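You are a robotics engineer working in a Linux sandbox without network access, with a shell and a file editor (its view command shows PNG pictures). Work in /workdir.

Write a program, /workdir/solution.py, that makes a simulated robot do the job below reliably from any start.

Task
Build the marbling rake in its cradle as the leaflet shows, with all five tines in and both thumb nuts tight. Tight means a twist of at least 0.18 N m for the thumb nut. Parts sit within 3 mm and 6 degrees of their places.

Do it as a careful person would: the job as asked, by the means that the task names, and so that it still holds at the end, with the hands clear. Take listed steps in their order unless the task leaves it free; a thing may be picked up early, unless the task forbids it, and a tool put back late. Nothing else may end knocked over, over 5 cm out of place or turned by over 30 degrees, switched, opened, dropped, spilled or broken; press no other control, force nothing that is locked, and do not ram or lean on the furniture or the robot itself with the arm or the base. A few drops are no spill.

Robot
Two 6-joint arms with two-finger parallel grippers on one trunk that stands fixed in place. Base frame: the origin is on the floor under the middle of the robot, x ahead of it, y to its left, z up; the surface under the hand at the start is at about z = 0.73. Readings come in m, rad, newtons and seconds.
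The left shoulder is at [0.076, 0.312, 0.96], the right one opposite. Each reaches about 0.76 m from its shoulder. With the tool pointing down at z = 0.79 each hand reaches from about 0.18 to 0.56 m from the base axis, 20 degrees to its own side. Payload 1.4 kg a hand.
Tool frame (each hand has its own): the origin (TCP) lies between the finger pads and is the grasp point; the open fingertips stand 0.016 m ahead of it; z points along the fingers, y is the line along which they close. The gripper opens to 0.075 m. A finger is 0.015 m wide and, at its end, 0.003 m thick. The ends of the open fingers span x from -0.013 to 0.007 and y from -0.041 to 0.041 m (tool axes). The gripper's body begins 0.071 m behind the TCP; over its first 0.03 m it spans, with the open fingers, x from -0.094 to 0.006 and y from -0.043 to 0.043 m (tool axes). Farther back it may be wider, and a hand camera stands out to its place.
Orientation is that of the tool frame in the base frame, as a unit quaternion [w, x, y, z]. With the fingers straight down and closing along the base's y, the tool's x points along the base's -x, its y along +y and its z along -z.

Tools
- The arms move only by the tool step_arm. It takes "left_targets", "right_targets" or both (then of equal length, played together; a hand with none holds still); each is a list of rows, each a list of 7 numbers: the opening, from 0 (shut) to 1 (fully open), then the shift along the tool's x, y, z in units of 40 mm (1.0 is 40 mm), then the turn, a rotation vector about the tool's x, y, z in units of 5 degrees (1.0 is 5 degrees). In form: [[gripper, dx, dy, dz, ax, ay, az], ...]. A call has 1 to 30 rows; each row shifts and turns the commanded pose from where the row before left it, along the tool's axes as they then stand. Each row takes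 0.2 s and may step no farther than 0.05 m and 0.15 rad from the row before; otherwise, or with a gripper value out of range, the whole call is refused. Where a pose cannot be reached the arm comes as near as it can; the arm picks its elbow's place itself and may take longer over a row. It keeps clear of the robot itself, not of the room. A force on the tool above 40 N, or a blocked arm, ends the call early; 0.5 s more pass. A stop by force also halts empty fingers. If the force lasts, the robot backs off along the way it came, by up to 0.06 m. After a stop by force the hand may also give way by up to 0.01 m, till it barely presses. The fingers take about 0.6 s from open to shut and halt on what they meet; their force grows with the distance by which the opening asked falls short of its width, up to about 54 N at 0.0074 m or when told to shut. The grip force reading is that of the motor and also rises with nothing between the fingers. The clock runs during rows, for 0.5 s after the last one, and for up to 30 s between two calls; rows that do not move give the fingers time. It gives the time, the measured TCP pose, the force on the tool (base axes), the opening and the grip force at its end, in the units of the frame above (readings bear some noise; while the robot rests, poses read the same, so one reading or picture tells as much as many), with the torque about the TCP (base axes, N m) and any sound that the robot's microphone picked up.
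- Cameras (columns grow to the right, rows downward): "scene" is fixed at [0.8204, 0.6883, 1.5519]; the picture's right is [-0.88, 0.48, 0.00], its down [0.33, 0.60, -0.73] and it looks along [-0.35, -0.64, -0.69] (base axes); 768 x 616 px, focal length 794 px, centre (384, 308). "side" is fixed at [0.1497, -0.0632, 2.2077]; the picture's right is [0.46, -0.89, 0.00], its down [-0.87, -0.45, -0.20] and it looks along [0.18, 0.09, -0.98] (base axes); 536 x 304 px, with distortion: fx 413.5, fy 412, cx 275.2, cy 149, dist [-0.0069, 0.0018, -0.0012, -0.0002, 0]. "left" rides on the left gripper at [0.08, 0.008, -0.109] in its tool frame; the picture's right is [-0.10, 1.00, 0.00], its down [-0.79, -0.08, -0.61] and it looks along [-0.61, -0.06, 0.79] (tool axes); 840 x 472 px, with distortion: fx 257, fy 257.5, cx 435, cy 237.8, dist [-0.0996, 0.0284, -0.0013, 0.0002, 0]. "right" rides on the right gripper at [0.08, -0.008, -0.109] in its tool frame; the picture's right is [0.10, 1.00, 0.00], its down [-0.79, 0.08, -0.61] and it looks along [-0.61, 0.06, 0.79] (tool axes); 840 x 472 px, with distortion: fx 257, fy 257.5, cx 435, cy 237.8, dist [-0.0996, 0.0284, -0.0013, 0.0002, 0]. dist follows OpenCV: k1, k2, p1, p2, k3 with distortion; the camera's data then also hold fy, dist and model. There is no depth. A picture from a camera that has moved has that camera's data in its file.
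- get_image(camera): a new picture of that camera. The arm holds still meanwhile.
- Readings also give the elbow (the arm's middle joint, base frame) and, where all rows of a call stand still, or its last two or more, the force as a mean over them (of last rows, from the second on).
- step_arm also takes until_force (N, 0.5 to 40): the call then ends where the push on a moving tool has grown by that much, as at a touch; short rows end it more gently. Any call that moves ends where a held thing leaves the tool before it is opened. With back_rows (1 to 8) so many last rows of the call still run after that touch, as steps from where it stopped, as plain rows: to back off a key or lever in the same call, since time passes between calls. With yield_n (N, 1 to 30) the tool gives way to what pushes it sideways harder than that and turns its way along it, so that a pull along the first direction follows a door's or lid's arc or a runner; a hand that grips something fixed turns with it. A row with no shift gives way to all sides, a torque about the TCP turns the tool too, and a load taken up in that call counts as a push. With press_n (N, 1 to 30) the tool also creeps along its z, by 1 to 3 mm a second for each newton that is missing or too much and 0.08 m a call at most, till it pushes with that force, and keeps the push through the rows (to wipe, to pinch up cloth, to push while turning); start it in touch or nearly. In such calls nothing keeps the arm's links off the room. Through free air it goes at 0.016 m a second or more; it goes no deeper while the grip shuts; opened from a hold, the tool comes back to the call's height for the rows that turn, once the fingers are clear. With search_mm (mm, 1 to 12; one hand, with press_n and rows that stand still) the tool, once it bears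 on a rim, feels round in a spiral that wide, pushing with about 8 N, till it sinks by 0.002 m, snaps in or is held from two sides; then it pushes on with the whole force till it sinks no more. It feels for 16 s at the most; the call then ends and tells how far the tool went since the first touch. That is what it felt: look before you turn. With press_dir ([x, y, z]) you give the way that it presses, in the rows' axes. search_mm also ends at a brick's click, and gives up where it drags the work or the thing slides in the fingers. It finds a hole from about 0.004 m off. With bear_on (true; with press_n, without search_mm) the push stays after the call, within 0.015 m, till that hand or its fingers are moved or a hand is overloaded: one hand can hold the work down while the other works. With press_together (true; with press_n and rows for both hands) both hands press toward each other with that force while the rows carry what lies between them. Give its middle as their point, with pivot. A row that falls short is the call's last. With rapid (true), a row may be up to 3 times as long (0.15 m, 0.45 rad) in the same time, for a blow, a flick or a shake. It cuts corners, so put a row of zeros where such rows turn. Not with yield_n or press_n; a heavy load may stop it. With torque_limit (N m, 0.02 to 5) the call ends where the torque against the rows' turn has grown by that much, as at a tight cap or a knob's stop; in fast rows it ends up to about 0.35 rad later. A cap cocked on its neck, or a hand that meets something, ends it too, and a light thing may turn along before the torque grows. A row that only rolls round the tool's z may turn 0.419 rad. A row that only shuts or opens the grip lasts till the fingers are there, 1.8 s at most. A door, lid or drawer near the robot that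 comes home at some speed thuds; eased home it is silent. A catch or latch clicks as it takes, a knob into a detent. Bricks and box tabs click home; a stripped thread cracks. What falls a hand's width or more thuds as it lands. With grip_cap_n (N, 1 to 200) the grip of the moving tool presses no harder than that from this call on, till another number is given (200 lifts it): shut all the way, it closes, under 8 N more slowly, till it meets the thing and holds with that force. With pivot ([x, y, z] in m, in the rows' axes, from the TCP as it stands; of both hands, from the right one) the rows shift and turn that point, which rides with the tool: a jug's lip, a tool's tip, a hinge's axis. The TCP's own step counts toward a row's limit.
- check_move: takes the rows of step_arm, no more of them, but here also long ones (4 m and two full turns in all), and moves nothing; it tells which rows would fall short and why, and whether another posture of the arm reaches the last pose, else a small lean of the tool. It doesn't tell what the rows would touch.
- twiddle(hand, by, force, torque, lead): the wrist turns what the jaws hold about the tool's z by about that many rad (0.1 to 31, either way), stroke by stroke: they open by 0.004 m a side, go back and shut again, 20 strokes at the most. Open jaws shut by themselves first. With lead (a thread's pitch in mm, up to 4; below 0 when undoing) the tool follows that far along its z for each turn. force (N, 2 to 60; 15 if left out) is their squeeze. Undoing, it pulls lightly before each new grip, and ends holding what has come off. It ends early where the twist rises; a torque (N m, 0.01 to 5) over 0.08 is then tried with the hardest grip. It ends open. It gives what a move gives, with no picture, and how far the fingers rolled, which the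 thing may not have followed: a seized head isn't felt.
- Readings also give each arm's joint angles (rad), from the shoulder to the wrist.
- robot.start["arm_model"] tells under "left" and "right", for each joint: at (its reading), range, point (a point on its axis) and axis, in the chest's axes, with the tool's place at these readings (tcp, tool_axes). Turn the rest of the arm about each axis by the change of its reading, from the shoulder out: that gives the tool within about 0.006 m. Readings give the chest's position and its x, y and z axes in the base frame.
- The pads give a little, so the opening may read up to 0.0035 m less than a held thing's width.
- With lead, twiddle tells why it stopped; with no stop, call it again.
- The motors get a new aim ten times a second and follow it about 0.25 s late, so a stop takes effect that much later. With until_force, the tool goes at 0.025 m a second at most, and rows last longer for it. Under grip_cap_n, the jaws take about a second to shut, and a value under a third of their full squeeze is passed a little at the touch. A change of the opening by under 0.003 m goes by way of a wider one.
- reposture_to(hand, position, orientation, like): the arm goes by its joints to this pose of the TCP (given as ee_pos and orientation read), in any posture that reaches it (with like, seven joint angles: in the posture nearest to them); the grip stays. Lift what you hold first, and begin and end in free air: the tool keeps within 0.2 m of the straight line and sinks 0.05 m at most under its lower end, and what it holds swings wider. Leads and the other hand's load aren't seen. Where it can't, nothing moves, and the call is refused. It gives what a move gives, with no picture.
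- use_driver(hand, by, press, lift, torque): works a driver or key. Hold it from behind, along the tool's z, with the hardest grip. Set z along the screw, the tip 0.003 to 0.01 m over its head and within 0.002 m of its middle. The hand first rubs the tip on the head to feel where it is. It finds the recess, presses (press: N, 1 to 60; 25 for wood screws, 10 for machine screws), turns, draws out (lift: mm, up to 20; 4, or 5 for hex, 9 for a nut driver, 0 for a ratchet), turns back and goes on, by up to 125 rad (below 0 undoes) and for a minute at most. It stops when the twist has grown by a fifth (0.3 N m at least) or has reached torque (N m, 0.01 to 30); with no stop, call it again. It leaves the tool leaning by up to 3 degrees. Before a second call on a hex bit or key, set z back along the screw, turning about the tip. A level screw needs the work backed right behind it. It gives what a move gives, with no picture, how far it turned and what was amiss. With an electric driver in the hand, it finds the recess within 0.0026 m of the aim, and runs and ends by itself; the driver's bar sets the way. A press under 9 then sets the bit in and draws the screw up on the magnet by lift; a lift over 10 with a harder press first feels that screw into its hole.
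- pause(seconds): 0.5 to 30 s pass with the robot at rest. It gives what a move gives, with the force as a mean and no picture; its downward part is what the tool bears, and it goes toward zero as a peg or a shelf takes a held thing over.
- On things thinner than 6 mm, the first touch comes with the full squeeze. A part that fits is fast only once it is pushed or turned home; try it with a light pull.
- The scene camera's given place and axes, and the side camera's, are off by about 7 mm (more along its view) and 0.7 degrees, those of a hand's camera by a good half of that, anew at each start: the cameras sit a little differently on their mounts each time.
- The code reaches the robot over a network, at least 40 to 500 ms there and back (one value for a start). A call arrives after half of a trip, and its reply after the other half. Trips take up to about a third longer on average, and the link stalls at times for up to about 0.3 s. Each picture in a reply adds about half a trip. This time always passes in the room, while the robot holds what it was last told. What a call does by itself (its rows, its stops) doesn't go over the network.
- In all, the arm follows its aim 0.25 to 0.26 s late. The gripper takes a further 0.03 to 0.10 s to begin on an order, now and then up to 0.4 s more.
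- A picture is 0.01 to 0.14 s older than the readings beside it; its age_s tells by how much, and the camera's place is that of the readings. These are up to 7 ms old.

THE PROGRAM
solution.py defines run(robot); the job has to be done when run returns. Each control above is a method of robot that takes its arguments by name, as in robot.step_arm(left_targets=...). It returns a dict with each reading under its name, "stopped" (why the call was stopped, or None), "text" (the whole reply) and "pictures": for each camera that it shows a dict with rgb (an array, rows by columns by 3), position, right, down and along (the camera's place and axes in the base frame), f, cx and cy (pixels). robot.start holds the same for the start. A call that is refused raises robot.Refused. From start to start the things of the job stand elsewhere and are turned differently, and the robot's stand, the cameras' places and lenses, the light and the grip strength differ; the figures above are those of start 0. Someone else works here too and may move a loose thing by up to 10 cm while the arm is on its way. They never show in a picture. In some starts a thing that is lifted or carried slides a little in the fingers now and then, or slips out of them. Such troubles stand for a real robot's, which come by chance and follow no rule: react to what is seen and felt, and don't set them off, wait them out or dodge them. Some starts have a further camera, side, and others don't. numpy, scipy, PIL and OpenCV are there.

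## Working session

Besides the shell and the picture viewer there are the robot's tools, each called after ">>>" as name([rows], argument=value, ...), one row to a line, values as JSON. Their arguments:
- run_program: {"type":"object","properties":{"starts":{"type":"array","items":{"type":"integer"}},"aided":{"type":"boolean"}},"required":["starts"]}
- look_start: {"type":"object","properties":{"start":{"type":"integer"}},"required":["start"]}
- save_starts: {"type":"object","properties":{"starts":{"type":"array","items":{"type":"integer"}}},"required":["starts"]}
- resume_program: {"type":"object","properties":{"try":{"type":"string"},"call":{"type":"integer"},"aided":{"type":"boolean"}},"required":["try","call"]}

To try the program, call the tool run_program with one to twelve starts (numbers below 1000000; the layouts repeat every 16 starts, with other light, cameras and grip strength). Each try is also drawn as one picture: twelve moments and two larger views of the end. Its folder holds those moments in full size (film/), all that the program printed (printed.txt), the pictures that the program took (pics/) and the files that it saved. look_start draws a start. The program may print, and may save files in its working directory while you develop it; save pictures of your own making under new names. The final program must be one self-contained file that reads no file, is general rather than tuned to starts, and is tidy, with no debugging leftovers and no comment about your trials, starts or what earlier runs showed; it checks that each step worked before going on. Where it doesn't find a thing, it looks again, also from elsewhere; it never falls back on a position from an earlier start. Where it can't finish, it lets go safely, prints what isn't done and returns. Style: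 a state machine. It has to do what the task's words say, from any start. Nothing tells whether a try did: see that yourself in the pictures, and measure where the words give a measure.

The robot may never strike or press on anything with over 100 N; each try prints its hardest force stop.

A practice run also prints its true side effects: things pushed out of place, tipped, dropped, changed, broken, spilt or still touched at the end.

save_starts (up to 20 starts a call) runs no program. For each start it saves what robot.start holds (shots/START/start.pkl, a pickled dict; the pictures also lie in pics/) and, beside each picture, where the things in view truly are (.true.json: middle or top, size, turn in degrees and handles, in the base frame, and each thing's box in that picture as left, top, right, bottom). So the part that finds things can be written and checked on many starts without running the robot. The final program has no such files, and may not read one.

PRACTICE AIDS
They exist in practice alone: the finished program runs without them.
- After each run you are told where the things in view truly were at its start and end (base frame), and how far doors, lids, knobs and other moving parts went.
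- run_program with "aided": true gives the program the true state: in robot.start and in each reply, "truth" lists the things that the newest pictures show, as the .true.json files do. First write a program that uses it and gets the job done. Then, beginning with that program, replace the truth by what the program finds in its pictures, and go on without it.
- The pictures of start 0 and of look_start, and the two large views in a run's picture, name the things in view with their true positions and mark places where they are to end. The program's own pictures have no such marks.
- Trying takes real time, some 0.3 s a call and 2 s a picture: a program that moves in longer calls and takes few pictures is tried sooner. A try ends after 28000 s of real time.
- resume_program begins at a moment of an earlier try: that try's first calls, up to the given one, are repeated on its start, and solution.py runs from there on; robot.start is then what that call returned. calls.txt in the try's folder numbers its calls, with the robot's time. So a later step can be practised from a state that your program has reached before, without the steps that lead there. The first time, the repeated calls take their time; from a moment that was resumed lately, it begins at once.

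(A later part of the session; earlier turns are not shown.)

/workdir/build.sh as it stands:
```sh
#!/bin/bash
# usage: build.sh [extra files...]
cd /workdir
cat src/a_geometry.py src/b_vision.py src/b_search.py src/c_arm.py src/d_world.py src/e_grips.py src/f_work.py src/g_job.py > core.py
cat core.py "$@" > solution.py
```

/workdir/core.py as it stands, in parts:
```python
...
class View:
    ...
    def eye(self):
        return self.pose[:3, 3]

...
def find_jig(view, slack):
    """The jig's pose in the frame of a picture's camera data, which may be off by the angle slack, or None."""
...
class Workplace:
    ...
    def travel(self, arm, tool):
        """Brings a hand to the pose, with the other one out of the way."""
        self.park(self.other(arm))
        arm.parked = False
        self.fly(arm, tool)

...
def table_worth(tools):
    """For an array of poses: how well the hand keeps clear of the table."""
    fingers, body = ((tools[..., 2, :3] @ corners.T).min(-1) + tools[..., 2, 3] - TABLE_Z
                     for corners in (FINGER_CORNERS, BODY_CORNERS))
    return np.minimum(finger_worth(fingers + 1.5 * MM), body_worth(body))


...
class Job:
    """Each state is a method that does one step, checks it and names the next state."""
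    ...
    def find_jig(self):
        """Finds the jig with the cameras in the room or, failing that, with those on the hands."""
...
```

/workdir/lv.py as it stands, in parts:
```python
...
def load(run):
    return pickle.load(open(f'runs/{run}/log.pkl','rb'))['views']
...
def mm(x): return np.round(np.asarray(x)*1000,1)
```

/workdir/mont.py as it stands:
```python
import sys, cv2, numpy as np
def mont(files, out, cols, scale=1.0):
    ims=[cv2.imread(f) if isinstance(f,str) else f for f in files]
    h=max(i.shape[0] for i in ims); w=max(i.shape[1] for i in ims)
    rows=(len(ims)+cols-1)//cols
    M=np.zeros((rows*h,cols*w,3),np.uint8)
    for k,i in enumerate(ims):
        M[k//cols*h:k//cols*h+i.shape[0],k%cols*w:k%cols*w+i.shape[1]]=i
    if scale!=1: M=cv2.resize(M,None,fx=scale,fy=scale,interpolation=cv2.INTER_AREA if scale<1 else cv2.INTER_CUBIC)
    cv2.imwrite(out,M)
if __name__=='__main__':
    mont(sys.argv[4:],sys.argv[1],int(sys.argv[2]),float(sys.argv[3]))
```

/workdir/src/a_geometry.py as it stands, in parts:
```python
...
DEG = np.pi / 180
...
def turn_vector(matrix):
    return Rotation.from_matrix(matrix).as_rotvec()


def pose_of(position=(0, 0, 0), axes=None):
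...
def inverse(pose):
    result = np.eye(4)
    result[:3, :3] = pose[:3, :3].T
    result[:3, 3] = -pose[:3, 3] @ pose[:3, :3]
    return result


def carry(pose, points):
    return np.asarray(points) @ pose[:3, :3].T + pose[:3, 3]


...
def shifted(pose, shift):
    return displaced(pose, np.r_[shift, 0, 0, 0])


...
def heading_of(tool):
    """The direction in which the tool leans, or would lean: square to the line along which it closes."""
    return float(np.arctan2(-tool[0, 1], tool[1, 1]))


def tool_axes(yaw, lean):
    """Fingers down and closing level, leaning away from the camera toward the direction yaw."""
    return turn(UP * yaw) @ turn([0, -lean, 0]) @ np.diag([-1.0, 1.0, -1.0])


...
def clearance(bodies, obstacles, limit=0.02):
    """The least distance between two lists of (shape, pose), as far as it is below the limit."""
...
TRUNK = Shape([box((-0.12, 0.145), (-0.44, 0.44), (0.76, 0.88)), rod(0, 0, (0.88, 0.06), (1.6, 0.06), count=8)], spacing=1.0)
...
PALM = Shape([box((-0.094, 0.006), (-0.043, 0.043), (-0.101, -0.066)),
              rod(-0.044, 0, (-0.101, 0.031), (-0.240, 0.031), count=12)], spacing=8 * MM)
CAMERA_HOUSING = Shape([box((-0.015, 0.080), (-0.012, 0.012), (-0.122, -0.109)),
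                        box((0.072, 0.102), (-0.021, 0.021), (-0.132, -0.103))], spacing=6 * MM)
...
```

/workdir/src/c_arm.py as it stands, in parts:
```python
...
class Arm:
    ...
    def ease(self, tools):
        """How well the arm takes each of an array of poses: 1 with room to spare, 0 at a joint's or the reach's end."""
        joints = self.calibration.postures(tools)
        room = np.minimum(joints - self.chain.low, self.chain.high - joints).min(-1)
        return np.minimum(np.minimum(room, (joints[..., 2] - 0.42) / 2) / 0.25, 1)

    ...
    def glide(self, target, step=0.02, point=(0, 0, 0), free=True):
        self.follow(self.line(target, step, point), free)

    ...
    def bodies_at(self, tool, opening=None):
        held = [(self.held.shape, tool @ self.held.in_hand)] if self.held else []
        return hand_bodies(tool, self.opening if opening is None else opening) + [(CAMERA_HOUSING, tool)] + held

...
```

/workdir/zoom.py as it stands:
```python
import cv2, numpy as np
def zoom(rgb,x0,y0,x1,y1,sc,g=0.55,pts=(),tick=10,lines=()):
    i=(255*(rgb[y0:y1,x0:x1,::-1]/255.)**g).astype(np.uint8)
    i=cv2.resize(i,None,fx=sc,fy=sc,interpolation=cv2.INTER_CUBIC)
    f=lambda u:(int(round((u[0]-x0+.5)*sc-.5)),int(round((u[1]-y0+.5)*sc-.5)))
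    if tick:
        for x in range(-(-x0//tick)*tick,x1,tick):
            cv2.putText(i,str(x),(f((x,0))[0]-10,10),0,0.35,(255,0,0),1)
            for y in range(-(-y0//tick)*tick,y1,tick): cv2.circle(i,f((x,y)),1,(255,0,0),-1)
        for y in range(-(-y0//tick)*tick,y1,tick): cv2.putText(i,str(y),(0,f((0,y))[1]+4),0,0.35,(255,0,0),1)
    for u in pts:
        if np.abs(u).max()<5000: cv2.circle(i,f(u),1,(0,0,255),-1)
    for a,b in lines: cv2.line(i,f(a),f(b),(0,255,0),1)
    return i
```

View /workdir/v/show.png

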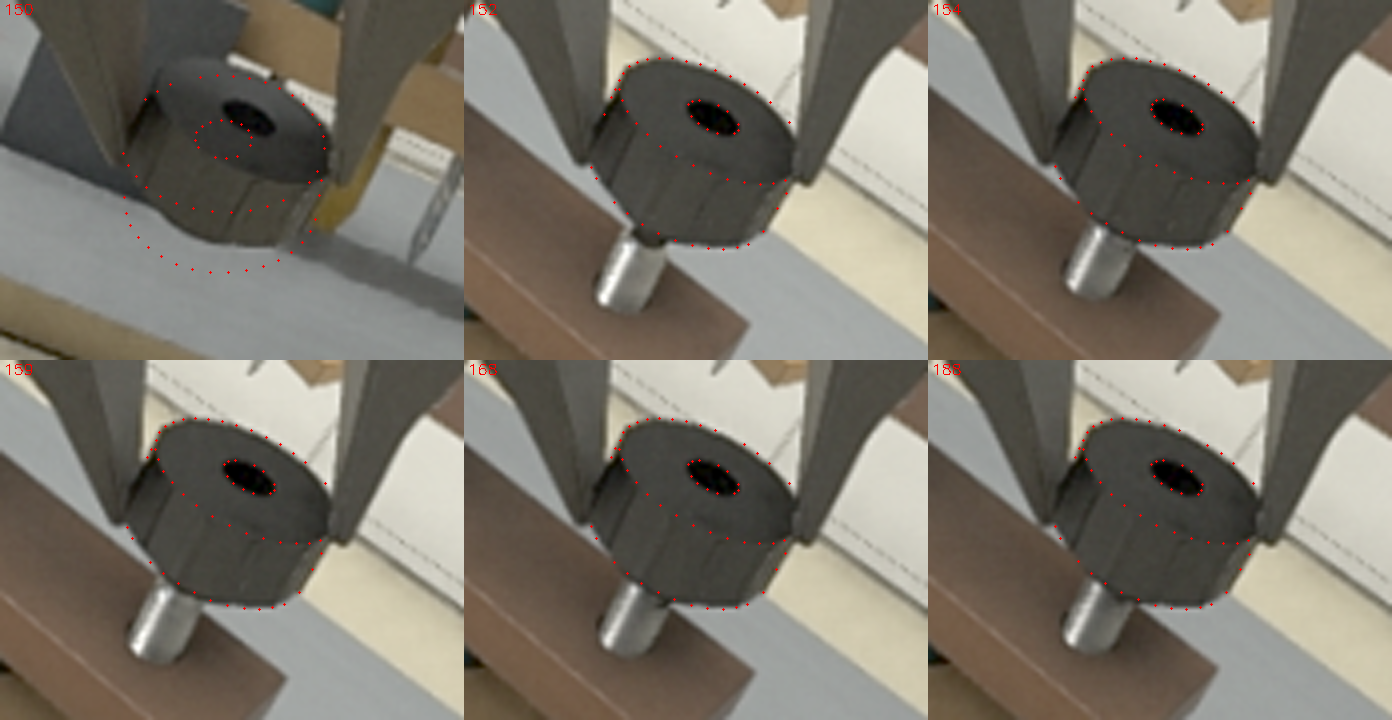

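```bash
cd /workdir && python - <<'E'
import glob,re,collections
rows=collections.defaultdict(list)
for f in sorted(glob.glob('runs/01[0-4]_*/dev.txt')+glob.glob('runs/022_*/dev.txt')):
    part=None; seq=[]
    for l in open(f):
        if l.startswith('=='):
            if seq: rows[part].append((f[5:-8],seq)); seq=[]
            part=' '.join(l.split()[2:4]) if 'FIT' in l else None
        m=re.match(r'\s+down to=-7.0 off=\[(.*)\]',l)
        if m and part: seq.append([float(x) for x in m.group(1).split()])
for p,r in rows.items():
    print(p,len(r),'tries',collections.Counter(len(s) for _,s in r))
    if 'nut' in p:
        print(' in z:',sorted(s[-1][2] for _,s in r if s[-1][2]<-1.6))
        print(' in x:',sorted(s[-1][0] for _,s in r if s[-1][2]<-1.6))
    print(' landed:',[(f,[(x[0],x[2]) if len(x)==3 else (x[2],x[5]) for x in s[:-1][:3]]) for f,s in r if len(s)>1][:14])
E
cat > exp/trunk.py <<'E'
def main(robot):
    job = Job(robot); job.find_jig(); W = job.place
    arm = W.arms[1]; base = W.base
    rs = np.random.RandomState(1); out = []
    start = arm.command
    n = 0
    while n < 260:
        tool = pose_of((rs.uniform(0.24, 0.42), rs.uniform(-0.3, 0.2), rs.uniform(0.745, 0.9)), tool_axes(rs.uniform(-80, 80) * DEG, rs.uniform(-20, 75) * DEG))
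        if arm.ease(base @ tool) < 0.3 or table_worth(tool) < 0.5: continue
        gap = clearance(arm.bodies_at(tool, 0.04), [(TRUNK, np.eye(4))], 0.08)
        if not 0.0 < gap < 0.08: continue
        n += 1
        rows = []; pose = start
        for target in (shifted(tool, (0.12, 0, 0.1)), tool):
            step = inverse(pose) @ target; pose = target
            rows.append([float(v) for v in (0.5, *step[:3, 3] / 0.04, *turn_vector(step[:3, :3]) / (5 * DEG))])
        r = robot.check_move(right_targets=rows)
        out.append((tool, gap, r['text']))
        if n < 3: print({k: v for k, v in r.items() if k != 'pictures'})
    pickle.dump(out, open('trunk.pkl', 'wb'))
    # a pose that falls short
    W.travel(arm, base @ pose_of((0.33, -0.12, 0.86), tool_axes(-45 * DEG, 30 * DEG)))
    for k in range(6):
        arm.glide(base @ pose_of((0.288 - 0.005 * k, -0.10, 0.83 - 0.015 * k), tool_axes(-45 * DEG, 30 * DEG)))
        print(np.round(arm.aim - arm.joints, 3), {k: v for k, v in arm.reply.items() if k not in ('pictures',) and not k.startswith(('left', 'right', 'chest'))})
E
./build.sh exp/dev.py exp/trunk.py
```

```text
round tine 30 tries Counter({1: 26, 2: 2, 3: 1, 4: 1})
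 landed: [('014_start4', [(2.2, -0.5), (-1.3, -0.6)]), ('014_start4', [(3.2, 1.1)]), ('014_start9', [(3.0, 0.1)]), ('022_start23', [(2.5, 0.0), (0.7, 0.0), (0.6, -0.1)])]
flat tine 20 tries Counter({1: 17, 3: 2, 2: 1})
 landed: [('014_start4', [(3.3, 0.7), (3.3, 0.7)]), ('022_start26', [(3.7, 0.5)]), ('022_start4', [(2.3, 0.7), (1.7, 0.6)])]
handle bar 9 tries Counter({1: 8, 3: 1})
 landed: [('022_start23', [(-0.3, -0.1), (-0.4, -0.2)])]
thumb nut 25 tries Counter({8: 7, 2: 5, 3: 5, 5: 4, 1: 3, 4: 1})
 in z: [-4.2, -3.9, -3.8, -3.6, -3.6, -3.5, -3.4, -3.1, -3.0, -3.0, -3.0, -2.9, -2.8, -2.8, -2.8, -2.7, -2.6, -1.8]
 in x: [-1.8, -1.8, -1.7, -1.4, -1.3, -1.3, -1.2, -1.1, -1.0, -1.0, -0.8, -0.7, -0.5, -0.4, -0.3, -0.3, -0.1, 0.1]
 landed: [('014_start26', [(-0.7, 0.0)]), ('014_start26', [(2.1, 0.3), (2.7, 0.3)]), ('014_start4', [(3.0, 1.2), (2.0, 1.0), (2.3, 0.9)]), ('014_start4', [(2.5, 0.3), (2.9, 0.2)]), ('014_start9', [(0.6, -0.4), (3.8, 0.3)]), ('022_start0', [(4.2, 1.1), (3.8, 1.0), (0.9, 0.8)]), ('022_start0', [(2.4, 2.4), (0.8, 2.3), (5.1, 2.3)]), ('022_start0', [(5.4, 1.8), (5.1, 1.8), (3.9, 1.7)]), ('022_start0', [(3.4, 1.7), (4.5, 1.7), (4.8, 1.6)]), ('022_start23', [(1.6, 0.5), (1.5, 0.5)]), ('022_start23', [(3.0, 1.6), (4.6, 1.6), (2.9, 1.6)]), ('022_start23', [(3.2, 1.5), (2.6, 1.4), (3.3, 1.5)]), ('022_start26', [(2.6, 0.4), (2.7, 0.4)]), ('022_start4', [(-1.1, 0.3)])]
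```

>>> run_program(starts=[8])

```text
start 8: the program ran to its end; ended at 62 s after 267 calls; force stops 0; side effects: none; picture: runs/023_start8/film.png
truly, at the start (base frame, m): round tine middle [0.52, 0.27, 0.775], turned -90.0 degrees; round tine middle [0.52, 0.215, 0.775], turned -90.0 degrees; round tine middle [0.52, -0.17, 0.775], turned -90.0 degrees; flat tine middle [0.58, 0.245, 0.775], turned -90.0 degrees; flat tine middle [0.52, -0.115, 0.775], turned -90.0 degrees; handle bar middle [0.448, -0.027, 0.754], turned -92.0 degrees; thumb nut middle [0.438, 0.1, 0.738], turned 118.0 degrees; thumb nut middle [0.433, -0.159, 0.738], turned -137.0 degrees; rake head middle [0.555, 0.05, 0.804], turned -90.0 degrees; rake parts board middle [0.59, 0.05, 0.761], turned -90.0 degrees
truly, at the end (base frame, m): round tine middle [0.52, 0.27, 0.775], turned -90.0 degrees; round tine middle [0.52, 0.215, 0.775], turned -90.0 degrees; round tine middle [0.52, -0.17, 0.775], turned -90.0 degrees; flat tine middle [0.58, 0.245, 0.775], turned -90.0 degrees; flat tine middle [0.52, -0.115, 0.775], turned -90.0 degrees; handle bar middle [0.448, -0.027, 0.754], turned -92.0 degrees; thumb nut middle [0.438, 0.1, 0.738], turned 118.0 degrees; thumb nut middle [0.433, -0.159, 0.738], turned -137.0 degrees; rake head middle [0.555, 0.05, 0.804], turned -90.0 degrees; rake parts board middle [0.59, 0.05, 0.761], turned -90.0 degrees
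  calls 267 time 93
```

```bash
cd /workdir && cut -c1-700 runs/023_start8/dev.txt; python - <<'E'
from lv import *
import collections,re
o=pickle.load(open('runs/023_start8/trunk.pkl','rb'))
print(collections.Counter(re.sub(r'[-\d.]+','#',t)[:200] for _,_,t in o).most_common(6))
E
```

```text
{'stopped': None, 'text': 'right hand would fall short: row 1, 2 (row 1: the arm would meet the other arm; short by 0.069 m and 0.227 rad; no clear posture reaches the last pose from here; it does with the tool turned by [-0.105, -0.052, -0.227] rad about the base axes)', 'right hand would fall short': 'row 1, 2 (row 1: the arm would meet the other arm; short by 0.069 m and 0.227 rad; no clear posture reaches the last pose from here; it does with the tool turned by [-0.105, -0.052, -0.227] rad about the base axes)'}
{'stopped': None, 'text': 'every row is in reach', 'every row is in reach': ''}
[ 0.01  0.01  0.   -0.    0.    0.01] {'stopped': None, 'text': "time_s: 56.0\nleft_ee_pos: [0.2857, 0.1748, 0.9989]\nleft_orientation: [0.003, 0.002, 1.0, 0.001]\nleft_ft_force: [-0.3, 0.1, -0.1]\nleft_torque: [-0.01, 0.01, 0.02]\nleft_width: 0.0751\nleft_grasp_force: 0.1\nleft_joint angles: [0.438, 0.093, 0.0, 1.653, 1.391, 1.576, 0.435]\nleft_elbow: [0.1001, 0.281, 1.223]\nright_ee_pos: [0.2858, -0.1013, 0.8281]\nright_orientation: [0.236, 0.37, 0.893, -0.103]\nright_ft_force: [0.6, 0.1, 2.1]\nright_torque: [-0.05, 0.07, 0.02]\nright_width: 0.0751\nright_grasp_force: 0.1\nright_joint angles: [0.869, 0.307, 0.0, 2.11, 0.782, 2.089, 1.669]\nright_elbow: [0.124, -0.2239, 1.2122]\nright joint
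[ 0.01  0.01  0.01 -0.    0.01  0.01] {'stopped': None, 'text': "time_s: 57.3\nleft_ee_pos: [0.2857, 0.1748, 0.9989]\nleft_orientation: [0.003, 0.002, 1.0, 0.001]\nleft_ft_force: [0.4, -1.0, 0.5]\nleft_torque: [-0.02, 0.0, -0.04]\nleft_width: 0.0751\nleft_grasp_force: 0.1\nleft_joint angles: [0.438, 0.093, 0.0, 1.653, 1.391, 1.576, 0.435]\nleft_elbow: [0.1001, 0.281, 1.223]\nright_ee_pos: [0.2821, -0.0999, 0.8127]\nright_orientation: [0.237, 0.368, 0.893, -0.102]\nright_ft_force: [1.1, -0.5, 1.1]\nright_torque: [-0.04, 0.09, 0.04]\nright_width: 0.0751\nright_grasp_force: 0.0\nright_joint angles: [0.881, 0.339, 0.0, 2.14, 0.724, 2.089, 1.681]\nright_elbow: [0.129, -0.217, 1.2091]\nright joint
[ 0.01  0.02  0.03 -0.04  0.01  0.02] {'stopped': None, 'text': "time_s: 58.1\nleft_ee_pos: [0.2857, 0.1747, 0.9989]\nleft_orientation: [0.003, 0.002, 1.0, 0.001]\nleft_ft_force: [-0.4, -0.1, 0.3]\nleft_torque: [-0.03, 0.0, 0.02]\nleft_width: 0.0751\nleft_grasp_force: 0.1\nleft_joint angles: [0.438, 0.093, 0.0, 1.653, 1.391, 1.576, 0.435]\nleft_elbow: [0.1001, 0.281, 1.223]\nright_ee_pos: [0.281, -0.0992, 0.8073]\nright_orientation: [0.237, 0.369, 0.893, -0.102]\nright_ft_force: [0.8, 0.3, 2.5]\nright_torque: [-0.02, 0.1, 0.04]\nright_width: 0.0751\nright_grasp_force: 0.1\nright_joint angles: [0.887, 0.353, 0.0, 2.149, 0.705, 2.089, 1.686]\nright_elbow: [0.1298, -0.2141, 1.208]\nright hand o
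[ 0.03  0.06  0.06 -0.1   0.01  0.04] {'stopped': None, 'text': "time_s: 59.0\nleft_ee_pos: [0.2857, 0.1747, 0.9989]\nleft_orientation: [0.003, 0.002, 1.0, 0.001]\nleft_ft_force: [0.0, 1.4, 0.6]\nleft_torque: [-0.03, 0.03, 0.0]\nleft_width: 0.0751\nleft_grasp_force: 0.1\nleft_joint angles: [0.438, 0.093, 0.0, 1.653, 1.391, 1.576, 0.435]\nleft_elbow: [0.1001, 0.281, 1.223]\nright_ee_pos: [0.281, -0.0993, 0.8073]\nright_orientation: [0.237, 0.369, 0.893, -0.102]\nright_ft_force: [0.3, -1.2, 2.1]\nright_torque: [-0.02, 0.09, 0.06]\nright_width: 0.0751\nright_grasp_force: 0.0\nright_joint angles: [0.887, 0.351, 0.0, 2.149, 0.705, 2.089, 1.686]\nright_elbow: [0.1298, -0.2141, 1.208]\nright hand o
[ 0.04  0.1   0.09 -0.16  0.01  0.05] {'stopped': None, 'text': "time_s: 60.1\nleft_ee_pos: [0.2857, 0.1747, 0.9989]\nleft_orientation: [0.003, 0.002, 1.0, 0.001]\nleft_ft_force: [0.2, 0.0, 0.2]\nleft_torque: [0.0, 0.03, -0.02]\nleft_width: 0.0751\nleft_grasp_force: 0.2\nleft_joint angles: [0.438, 0.093, 0.0, 1.653, 1.391, 1.576, 0.435]\nleft_elbow: [0.1001, 0.281, 1.223]\nright_ee_pos: [0.2786, -0.0978, 0.8069]\nright_orientation: [0.237, 0.369, 0.893, -0.102]\nright_ft_force: [1.6, 0.6, 1.7]\nright_torque: [-0.01, 0.06, 0.02]\nright_width: 0.0751\nright_grasp_force: 0.1\nright_joint angles: [0.895, 0.353, 0.0, 2.152, 0.707, 2.087, 1.696]\nright_elbow: [0.129, -0.213, 1.2078]\nright hand ou
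[ 0.06  0.15  0.12 -0.23  0.01  0.07] {'stopped': None, 'text': "time_s: 61.4\nleft_ee_pos: [0.2857, 0.1747, 0.999]\nleft_orientation: [0.003, 0.002, 1.0, 0.001]\nleft_ft_force: [-0.2, -0.1, 0.5]\nleft_torque: [0.0, 0.02, 0.0]\nleft_width: 0.0751\nleft_grasp_force: 0.0\nleft_joint angles: [0.438, 0.093, 0.0, 1.653, 1.391, 1.576, 0.435]\nleft_elbow: [0.1001, 0.281, 1.223]\nright_ee_pos: [0.2795, -0.0973, 0.8095]\nright_orientation: [0.239, 0.366, 0.893, -0.101]\nright_ft_force: [0.2, -0.2, 1.8]\nright_torque: [0.03, 0.08, 0.0]\nright_width: 0.0751\nright_grasp_force: 0.1\nright_joint angles: [0.897, 0.349, 0.0, 2.143, 0.717, 2.091, 1.693]\nright_elbow: [0.1291, -0.2141, 1.2079]\nright hand ou
[('every row is in reach', 177), ('right hand would fall short: row #, # (row #: the arm would meet the other arm; short by # m and # rad; no clear posture reaches the last pose from here; it does with the tool turned by [#, #, #] rad ', 36), ('right hand would fall short: row #, # (row #: joint # at its end (# is at the shoulder); short by # m and # rad; no clear posture reaches the last pose from here; it does with the tool turned by [#, #', 12), ('right hand would fall short: row # (row #: joint # at its end (# is at the shoulder); short by # m and # rad; another posture of the arm reaches the last pose)', 9), ('right hand would fall short: row # (row #: the arm would meet the other arm; short by # m and # rad; no clear posture reaches the last pose from here; it does with the tool turned by [#, #, #] rad abo', 8), ("right hand would fall short: row # (row #: the arm would meet the robot's body; short by # m and # rad; no clear posture reaches the last pose from here; it does with the tool turned by [#, #, #] rad ", 5)]
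```

```bash
cd /workdir && tail -4 runs/023_start8/dev.txt | cut -c640-1400; python - <<'E'
from lv import *
import collections,re
o=pickle.load(open('runs/023_start8/trunk.pkl','rb'))
for tool,gap,t in sorted(o,key=lambda r:r[1]):
    if 'body' in t or ('reach'==t[-5:] and gap<0.035):
        pts=[carry(p,s.skin) for s,p in [(CAMERA_HOUSING,tool),(PALM,tool)]]
        c=pts[0][pts[0][:,0].argmin()]; p=pts[1][pts[1][:,0].argmin()]
        print('BODY' if 'body' in t else 'ok  ',mm(gap),mm(c),mm(p),re.findall(r'short by [\d.]+',t))
E
```

```text
, 1.686]\nright_elbow: [0.1298, -0.2141, 1.208]\nright hand out of reach, approached as far as the arm can: row 1 (row 1: the arm would meet the robot's body; short by 0.003 m and 0.0 rad)\nright joints allow a turn about the tool's z of: [0.349, 0.0]\nchest position: [0.0, 0.0001, 0.9597]\nchest axes: [[1.0, 0.0, 0.0], [0.0, 1.0, 0.0], [0.0, 0.0, 1.0]]", 'time_s': 58.1}
, 1.686]\nright_elbow: [0.1298, -0.2141, 1.208]\nright hand out of reach, approached as far as the arm can: row 1 (row 1: the arm would meet the robot's body; short by 0.006 m and 0.0 rad)\nright joints allow a turn about the tool's z of: [0.349, 0.0]\nchest position: [0.0, 0.0001, 0.9597]\nchest axes: [[1.0, 0.0, 0.0], [0.0, 1.0, 0.0], [0.0, 0.0, 1.0]]", 'time_s': 59.0}
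, 1.696]\nright_elbow: [0.129, -0.213, 1.2078]\nright hand out of reach, approached as far as the arm can: row 2 (row 2: the arm would meet the robot's body; short by 0.009 m and 0.0 rad)\nright joints allow a turn about the tool's z of: [0.349, 0.0]\nchest position: [0.0, 0.0001, 0.9597]\nchest axes: [[1.0, 0.0, 0.0], [0.0, 1.0, 0.0], [0.0, 0.0, 1.0]]", 'time_s': 60.1}
1.693]\nright_elbow: [0.1291, -0.2141, 1.2079]\nright hand out of reach, approached as far as the arm can: row 3 (row 3: the arm would meet the robot's body; short by 0.01 m and 0.0 rad)\nright joints allow a turn about the tool's z of: [0.349, 0.0]\nchest position: [0.0, 0.0001, 0.9597]\nchest axes: [[1.0, 0.0, 0.0], [0.0, 1.0, 0.0], [0.0, 0.0, 1.0]]", 'time_s': 61.4}
ok   0.3 [ 145.3 -171.8  871.7] [ 135.4 -180.8 1032. ] []
ok   0.5 [ 145.5 -311.7  866.4] [ 171.6 -306.  1025.1] []
ok   2.6 [121.2 -40.6 905.9] [ 151.9  -34.  1063.7] []
ok   3.3 [ 131.8 -108.5  895.3] [ 131.7 -114.5 1056.1] []
BODY 3.4 [ 148.4 -198.9  864.2] [ 208.6 -222.8 1011.5] ['short by 0.008']
BODY 3.8 [ 148.8 -153.   851.3] [ 131.6 -138.7 1010.7] ['short by 0.008']
ok   4.1 [ 138.6 -102.4  907. ] [ 199.9  -85.3 1052.9] []
ok   4.5 [149.5 -42.6 841.5] [ 120.9  -73.3 1005.7] []
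ok   5.6 [ 150.6 -178.3  879.7] [ 248.3 -154.1  856.9] []
BODY 5.9 [ 150.9 -177.9  854.2] [ 164.6 -203.7 1021.1] ['short by 0.01']
ok   7.6 [152.6 -42.6 882.7] [ 153.2  -33.4 1051.9] []
ok   8.1 [123.9 -54.5 909.3] [ 138.   -73.2 1066.7] []
ok   8.6 [ 153.6 -253.9  874. ] [ 229.4 -194.6  831.4] []
ok   8.6 [178.2   3.1 752.2] [126.1 -41.1 907.3] []
ok   8.6 [153.6 -96.  874.7] [ 232.6 -119.6 1012.9] []
ok   8.9 [153.9 -83.8 807.5] [129.5 -61.  963.1] []
BODY 9.6 [ 154.6 -131.6  783.8] [  89.7 -113.2  929.9] ['short by 0.008']
BODY 10.0 [ 155.  -301.6  844.2] [ 189.2 -282.3  998.5] ['short by 0.006']
ok   10.5 [ 135.8 -235.3  918.8] [ 226.9 -237.1 1049.2] []
ok   12.1 [ 157.1 -112.   870.1] [ 253.  -144.2  849.4] []
ok   12.2 [ 157.2 -103.7  816.1] [ 154.5 -110.   976.8] []
ok   12.3 [ 90.8 -83.9 912.6] [  95.6 -104.5 1070.3] []
ok   12.4 [157.4 -34.5 854.6] [ 167.1  -52.4 1022.9] []
ok   14.1 [ 126.2 -104.5  920.7] [ 187.3 -131.  1067.2] []
ok   14.4 [ 125.4 -236.   923.2] [ 214.6 -283.9  903. ] []
ok   14.6 [ 158.  -243.8  895.5] [ 183.7 -212.8 1060.1] []
ok   14.9 [154.3  39.1 895.2] [237.4  -4.  847.2] []
ok   15.3 [ 160.3 -223.   870.8] [ 175.6 -242.2 1028.1] []
ok   15.9 [ 107.  -168.2  923.8] [ 191.4 -179.7 1058.3] []
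ok   16.8 [141.9 -88.  925.6] [224.  -28.3 907.1] []
ok   17.0 [ 162.  -128.4  896.2] [ 198.8  -67.9 1050.2] []
ok   17.1 [ 162.1 -241.   897. ] [ 235.1 -174.6  866.6] []
ok   17.1 [ 162.  -132.   898.4] [ 250.7 -177.9  872.3] []
ok   17.3 [ 159.8 -152.8  908.8] [ 247.6 -204.4  892. ] []
ok   18.1 [ 163.1 -224.   853.2] [ 203.3 -168.4 1008.1] []
ok   18.4 [163.4 -49.1 828.8] [ 198.1 -112.8  982. ] []
ok   19.3 [ 164.3 -100.7  836.3] [ 97.5 -83.7 991.1] []
ok   20.4 [133.3 -14.  928.6] [ 171.6   -4.3 1084.6] []
ok   20.6 [165.6 -37.3 800.9] [132.4 -55.2 957.3] []
ok   20.6 [ 165.6 -175.5  820.1] [ 198.6 -220.7  980. ] []
ok   21.2 [ 166.2 -130.3  898.1] [ 172.6 -114.7 1066.8] []
ok   21.6 [ 166.6 -139.2  859.4] [ 259.4 -182.8  846.9] []
ok   21.8 [ 166.8 -176.5  819.7] [ 149.2 -191.   979. ] []
ok   21.9 [172.1  -2.8 870.6] [ 206.7    3.4 1027.6] []
ok   23.8 [168.8 -87.5 845. ] [ 178.6  -88.1 1005.6] []
ok   25.3 [170.3   3.1 837.5] [157.1  12.8 997.5] []
ok   25.6 [ 170.6 -114.5  897.7] [ 198.5  -96.9 1053.4] []
ok   25.6 [ 170.6 -339.7  842. ] [ 130.4 -376.7 1002.4] []
ok   27.0 [ 172.  -137.3  827.3] [ 144.4 -108.9  992.1] []
ok   27.2 [ 172.2 -218.2  871.5] [ 220.7 -127.5  862.5] []
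ok   27.5 [172.5 -11.8 833.3] [235.2 -25.7 980.9] []
ok   27.9 [170.3 -21.4 921.8] [255.9  34.  905.4] []
ok   28.2 [173.2  57.4 841.9] [213.    8.2 999.1] []
ok   29.4 [141.3  11.9 938. ] [223.1 -50.6 930. ] []
ok   29.5 [174.5 -34.6 840.2] [142.5 -15.3 996.7] []
ok   31.1 [176.1 -27.1 809. ] [170.2 -25.4 978.4] []
ok   32.4 [177.4 -90.6 786.9] [ 144.2 -105.8  943.6] []
ok   32.9 [137.5  16.4 940.4] [191.8 -71.4 940.6] []
ok   33.9 [166.1   3.1 929.4] [ 190.7   -7.7 1088. ] []
ok   34.4 [ 175.9 -370.1  934.7] [ 214.5 -274.6  928.1] []
ok   34.7 [ 179.7 -102.6  904.9] [ 177.3 -109.2 1074.3] []
ok   34.7 [119.9 -16.7 943.2] [210.   32.2 930.5] []
```

```bash
cd /workdir && sed -n '538,556p;594,608p' runs/022_start8/dev.txt | sed 's/ truth=.*//' | cut -c1-190; grep -n "force on the tool" runs/022_start8/dev.txt | grep STOP | cut -c1-80; sed -n '335,420p' runs/022_start8/dev.txt | grep -v "align\|measure" | cut -c1-170 | head -50
```

```text
   gauge support=0.89 count=64 reckoned=-0.08 change=0.33 rake=[ 0.4 -0.2  0.  -0.1  0.1  3.1]
226 r gauge c931 0.85  [-0.3  0.2  0.2] 
   gauge support=0.93 count=71 reckoned=0.3 change=-0.27 rake=[ 0.7 -0.2  0.1 -0.3  0.1  6.7]
   stroke turned=98 gap=0.48 T=-0.45
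   stroke turned=100 gap=0.82 T=-0.03
227 r gauge c944 0.86  [-0.1  0.1 -0.4] 
   gauge support=0.88 count=68 reckoned=0.85 change=-0.12 rake=[ 0.  -0.   0.  -0.   0.1  2.5]
   stroke turned=34 gap=0.9 T=-0.02
Setback: a thumb nut jammed without getting tight
== RECOVER thumb nut c950 t2123
   STOP step_arm stopped in row 4 (right hand): the force on the tool passed its limit at 40 N (the readings are from after the stop); the commanded pose is now the measured one
Setback: the right arm was stopped: stopped in row 4 (right hand): the force on the tool passed its limit at 40 N (the readings are from after the stop); the commanded pose is now the measur
== RECOVER thumb nut c952 t2125
== SEEK thumb nut c954 t2128
== CHOOSE thumb nut c954 t2128
== SCREW thumb nut c954 t2128
   spanner side=right lean=35 heading=90 sweep=100
228 r gauge c957 0.85  [ 0.5 -0.7  0.1] 
   gauge support=0.78 count=69 reckoned=0.93 change=-0.1 rake=[ 0.7  0.2  0.  -0.3  0.   6.2]
== RECOVER thumb nut c1098 t2487
== SEEK thumb nut c1100 t2488
== CHOOSE thumb nut c1100 t2488
== SCREW thumb nut c1100 t2488
   spanner side=right lean=35 heading=90 sweep=100
   STOP step_arm stopped in row 2 (right hand): the force on the tool passed its limit at 40 N (the readings are from after the stop); the commanded pose is now the measured one
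Setback: the right arm was stopped: stopped in row 2 (right hand): the force on the tool passed its limit at 40 N (the readings are from after the stop); the commanded pose is now the measur
== RECOVER thumb nut c1101 t2490
   STOP step_arm stopped in row 3 (right hand): the force on the tool passed its limit at 40 N (the readings are from after the stop); the commanded pose is now the measured one
Setback: the right arm was stopped: stopped in row 3 (right hand): the force on the tool passed its limit at 40 N (the readings are from after the stop); the commanded pose is now the measur
== RECOVER thumb nut c1103 t2492
== SEEK thumb nut c1105 t2494
== CHOOSE thumb nut c1105 t2494
== SCREW thumb nut c1105 t2494
   spanner side=right lean=35 heading=90 sweep=100
323:   STOP step_arm stopped in row 2 (right hand): the force on the tool passed
326:   STOP step_arm stopped in row 2 (right hand): the force on the tool passed
548:   STOP step_arm stopped in row 4 (right hand): the force on the tool passed
599:   STOP step_arm stopped in row 2 (right hand): the force on the tool passed
602:   STOP step_arm stopped in row 3 (right hand): the force on the tool passed
754:-1:0.74 1:-0.07 1:-0.20 2:-0.42 3:-0.60 5:-0.61    STOP step_arm stopped in 
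864:   STOP step_arm stopped in row 2 (right hand): the force on the tool passed
879:-1:0.44 -3:0.86 1:-0.18 1:-0.49 2:-0.72 3:-0.68 5:-0.70 6:-0.67 -1:0.47 -2:0
882:   STOP step_arm stopped in row 4 (right hand): the force on the tool passed
   exact kind=nut score=0.74 at=[-267.9 -150.5  748.6] tilt=180 support=0.72 count=80 n=1 near=1 looks=1
== CHOOSE thumb nut c413 t945
   plan part=thumb nut worth=0.13 arm=right g=129 heading=-5 lean=40 side=0 fitting=True
== TAKE thumb nut c413 t949
160 r take c417 0.74  [ 1.3 -0.2  0.5] 
   at grip miss=[-0.4  0.8  6.  -1.5 -0.9 -2.5]
   shut opening=26.9 width=29.0
164 r take c432 0.60  [-0. -0. -0.] 
   grip was=0.6030700206756592 now=[0.61, 0.62] change=[  1.7  -0.5  -0.1  73.3 241.3   4.1]
== CARRY thumb nut c434 t985
   carry seat=0.0 rest=0.3
== LAY_DOWN thumb nut c434 t985
166 r lay_down c437 0.83  [-0.6 -2.8 -2.5] held 0.63/64  [-0.  -0.   0.1 -0.2  0.3 -0.2]
168 r lay_down c441 0.84  [ 0.1 -0.2  0.5] held 0.67/64  [ 0.   0.   0.  -0.1  0.5 -0.1]
   laid at=[  4.5   1.4  -0.1  12.9 -14.3  -2.4]
169 r lay_down c444 0.88  [-0.5 -0.1 -1.1] 
== CHOOSE thumb nut c444 t1008
   plan part=thumb nut worth=0.88 arm=left g=94 heading=90 lean=35 side=0 fitting=True
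== TAKE thumb nut c444 t1011
170 l take c448 0.76  [ 0.1  0.9 -0.7] 
   at grip miss=[-0.  -0.1  0.5  1.3  6.5  0.4]
   shut opening=27.2 width=29.0
173 l take c457 0.74  [-0.3 -0.2  0. ] 
== CARRY thumb nut c459 t1033
   carry seat=1.0 rest=0.47
== FIT thumb nut c459 t1033
175 l bring_to_seat c462 0.75  [-0.6 -0.3  1.1] held 0.90/39  [-0.1 -0.1  0.1  0.5 -1.1 -0.6]
178 l let_down c469 0.71  [ 0.2 -0.2  0.9] held 0.84/39  [-0.  -0.1 -0.   1.1 -0.  -1.5]
   down to=-7.0 off=[ 1.8 -1.7  0.3]
179 l bring_to_seat c471 0.72  [-0.4  0.4 -1.7] held 0.87/40  [ 0.  -0.1  0.1  0.3 -1.4 -0.4]
182 l let_down c478 0.68  [0.2 0.  0.7] held 0.91/40  [-0.  -0.   0.1  0.3 -0.8 -0.5]
   down to=-7.0 off=[ 2.1 -0.9  0.2]
183 l bring_to_seat c480 0.74  [-0.2  0.3 -1.3] held 0.90/40  [-0.1  0.   0.   0.1 -0.6 -0.2]
186 l let_down c486 0.69  [0.5 0.2 0.8] held 0.83/39  [-0.  -0.   0.1  0.2 -0.6 -0.2]
   down to=-7.0 off=[ 1.3 -1.2  0.1]
187 l bring_to_seat c488 0.70  [-0.6  0.4 -1.9] held 0.88/40  [-0.1  0.   0.  -0.2 -0.4  0.3]
190 l let_down c496 0.67  [ 0.2 -0.1  1.1] held 0.86/38  [-0.1 -0.   0.   0.4 -0.  -0.5]
   down to=-7.0 off=[ 1.7 -1.   0.1]
191 l bring_to_seat c498 0.72  [-0.4  0.1 -1.8] held 0.90/38  [ 0.1 -0.   0.1 -0.1  0.5  0.2]
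194 l let_down c504 0.65  [ 0.4 -0.3  0.4] held 0.80/39  [ 0.  -0.   0.   0.   0.5 -0. ]
   down to=-7.0 off=[ 0.1 -1.8 -4.2]
195 l fit c508 0.77  [ 0.4  0.6 -2.1] 
   fitted off=[ 0.3  0.3 -0.7  0.1  0.9  0.3] support=0.7938874363899231 count=76
== CHOOSE thumb nut c508 t1119
== SCREW thumb nut c508 t1119
   spanner side=left lean=30 heading=50 sweep=110
196 l gauge c511 0.75  [ 0.2 -1.2  1.2] 
   gauge support=0.7 count=64 reckoned=7.85 change=-0.62 rake=[ 0.5 -0.7  0.  -0.   0.1 -0.8]
197 l gauge c513 0.77  [-0.4  0.7 -0.6] 
   gauge support=0.78 count=70 reckoned=7.25 change=0.03 rake=[ 0.4 -0.6  0.   0.   0.1 -0.3]
```

```bash
cd /workdir && python -c "
from lv import *
np.set_printoptions(precision=2)
ds=load('022_start8')
for k in list(range(196,236)):
    d=ds[k]
    if 'joints' in d and d['side']=='right': print(k,d['call'],d['joints'],d['aim']-d['joints'],mm(d['tool'][:3,3]),round(heading_of(d['tool'])/DEG))
"; sed -n '586,594p;750,756p;860,866p' runs/022_start8/dev.txt | sed 's/ truth=.*//' | cut -c1-190; ls runs/022_start8/pics | wc -l;  ls runs/022_start8/film
```

```text
203 609 [0.6  0.8  1.17 0.53 1.9  0.55] [ 0.    0.02 -0.01  0.01 -0.    0.01] [ -3.3 -69.4 876.1] 1
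204 613 [0.59 0.82 1.24 0.47 1.9  0.55] [-0.01  0.02 -0.    0.01 -0.01 -0.  ] [ -4.8 -77.3 849.5] 0
205 635 [0.58 0.82 1.23 0.48 1.9  0.54] [-0.01 -0.01  0.    0.   -0.01 -0.  ] [ -6.  -79.1 845.4] 0
206 656 [0.58 0.83 1.23 0.48 1.9  0.54] [-0.01 -0.01 -0.01  0.01 -0.01 -0.  ] [ -5.6 -78.8 842.6] 0
207 679 [0.59 0.83 1.23 0.47 1.9  0.54] [-0.01 -0.   -0.    0.01 -0.01 -0.  ] [ -4.3 -76.4 844.2] 0
208 703 [0.59 0.84 1.23 0.47 1.9  0.54] [-0.01 -0.01 -0.01  0.   -0.01 -0.  ] [ -5.2 -76.9 839.2] 0
209 715 [0.58 0.84 1.23 0.46 1.9  0.54] [-0.01 -0.   -0.    0.01 -0.01 -0.  ] [ -3.5 -77.  840.4] 0
212 738 [0.59 0.81 1.18 0.55 1.9  0.55] [ 0.    0.03 -0.02  0.    0.    0.01] [ -6.4 -76.4 867.4] 0
213 740 [0.59 0.82 1.24 0.45 1.9  0.55] [-0.01  0.03 -0.01  0.01 -0.01  0.01] [ -4.7 -75.5 844.9] 0
216 764 [0.59 0.8  1.18 0.55 1.9  0.55] [ 0.    0.03 -0.01 -0.   -0.    0.01] [ -7.6 -75.3 867.1] 0
217 768 [0.59 0.82 1.25 0.46 1.91 0.55] [-0.01  0.03 -0.    0.   -0.02 -0.  ] [ -5.7 -78.6 844.5] 0
220 824 [0.58 0.8  1.2  0.53 1.9  0.54] [ 0.01  0.03 -0.02  0.01  0.    0.02] [ -3.2 -82.8 863.4] 0
221 827 [0.59 0.83 1.24 0.45 1.9  0.55] [ 0.    0.02  0.01 -0.   -0.01  0.02] [ -3.5 -76.3 842.7] 0
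225 929 [0.58 0.79 1.2  0.53 1.88 0.55] [ 0.01  0.01  0.   -0.01  0.02  0.02] [ -4.9 -79.  868.2] 0
226 931 [0.58 0.82 1.25 0.44 1.89 0.55] [ 0.01  0.01  0.01 -0.01  0.02  0.01] [ -5.4 -75.7 844.6] 0
227 944 [0.58 0.82 1.27 0.44 1.9  0.54] [ 0.01  0.02 -0.02  0.01  0.02  0.02] [ -7.1 -79.5 841.4] 0
228 957 [0.58 0.82 1.23 0.47 1.9  0.54] [ 0.01 -0.01 -0.02  0.05  0.01  0.02] [ -0.8 -80.3 851.5] 0
229 961 [0.58 0.83 1.24 0.41 1.91 0.55] [ 0.01 -0.03  0.01  0.04 -0.01  0.01] [  5.9 -72.3 847.8] 0
235 1079 [0.59 0.8  1.19 0.55 1.89 0.55] [ 0.01  0.    0.   -0.01  0.01  0.  ] [ -8.6 -77.3 868.9] 0
236 r gauge c1083 0.83  [-0.1  0.1  0. ] 
   gauge support=0.81 count=64 reckoned=0.02 change=-0.1 rake=[ 0.4 -0.5  0.  -0.2  0.   1.7]
   stroke turned=100 gap=0.3 T=-0.14
   stroke turned=100 gap=0.65 T=-0.12
237 r gauge c1093 0.85  [ 0.2 -0.1 -0. ] 
   gauge support=0.84 count=73 reckoned=0.68 change=-0.17 rake=[ 0.7 -0.2  0.  -0.4 -0.   5.4]
   stroke turned=94 gap=0.9 T=-0.14
Setback: a thumb nut jammed without getting tight
== RECOVER thumb nut c1098 t2487
     measure nut 0.83/70 [-0.2  1.1  0.4 -0.5 -0.4  0.4] z 819.0
274 r gauge c1486 0.84  [-0.4  0.2  0.4] 
   gauge support=0.86 count=71 reckoned=0.23 change=-0.26 rake=[ 0.4  0.7  0.  -0.4  0.   2.3]
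   STOP step_arm stopped in row 2 (right hand): the torque grew by the amount asked; the commanded pose is now the measured one
-1:0.74 1:-0.07 1:-0.20 2:-0.42 3:-0.60 5:-0.61    STOP step_arm stopped in row 2 (right hand): the force on the tool passed its limit at 40 N (the readings are from after the stop); the com
Setback: the right arm was stopped: stopped in row 2 (right hand): the force on the tool passed its limit at 40 N (the readings are from after the stop); the commanded pose is now the measur
== RECOVER thumb nut c1498 t3387
313 r gauge c1717 0.79  [ 0.2 -0.  -0.1] 
   gauge support=0.78 count=72 reckoned=-0.01 change=-0.43 rake=[ 0.5 -0.3 -0.  -0.6 -0.   1.8]
Setback: the thumb nut did not come between the fingers
== RECOVER thumb nut c1721 t3855
   STOP step_arm stopped in row 2 (right hand): the force on the tool passed its limit at 40 N (the readings are from after the stop); the commanded pose is now the measured one
Setback: the right arm was stopped: stopped in row 2 (right hand): the force on the tool passed its limit at 40 N (the readings are from after the stop); the commanded pose is now the measur
== RECOVER thumb nut c1722 t3855
648
00_0s.png
01_86s.png
02_184s.png
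03_365s.png
04_687s.png
05_924s.png
06_1272s.png
07_1574s.png
08_2155s.png
09_2826s.png
10_3038s.png
11_3193s.png
```

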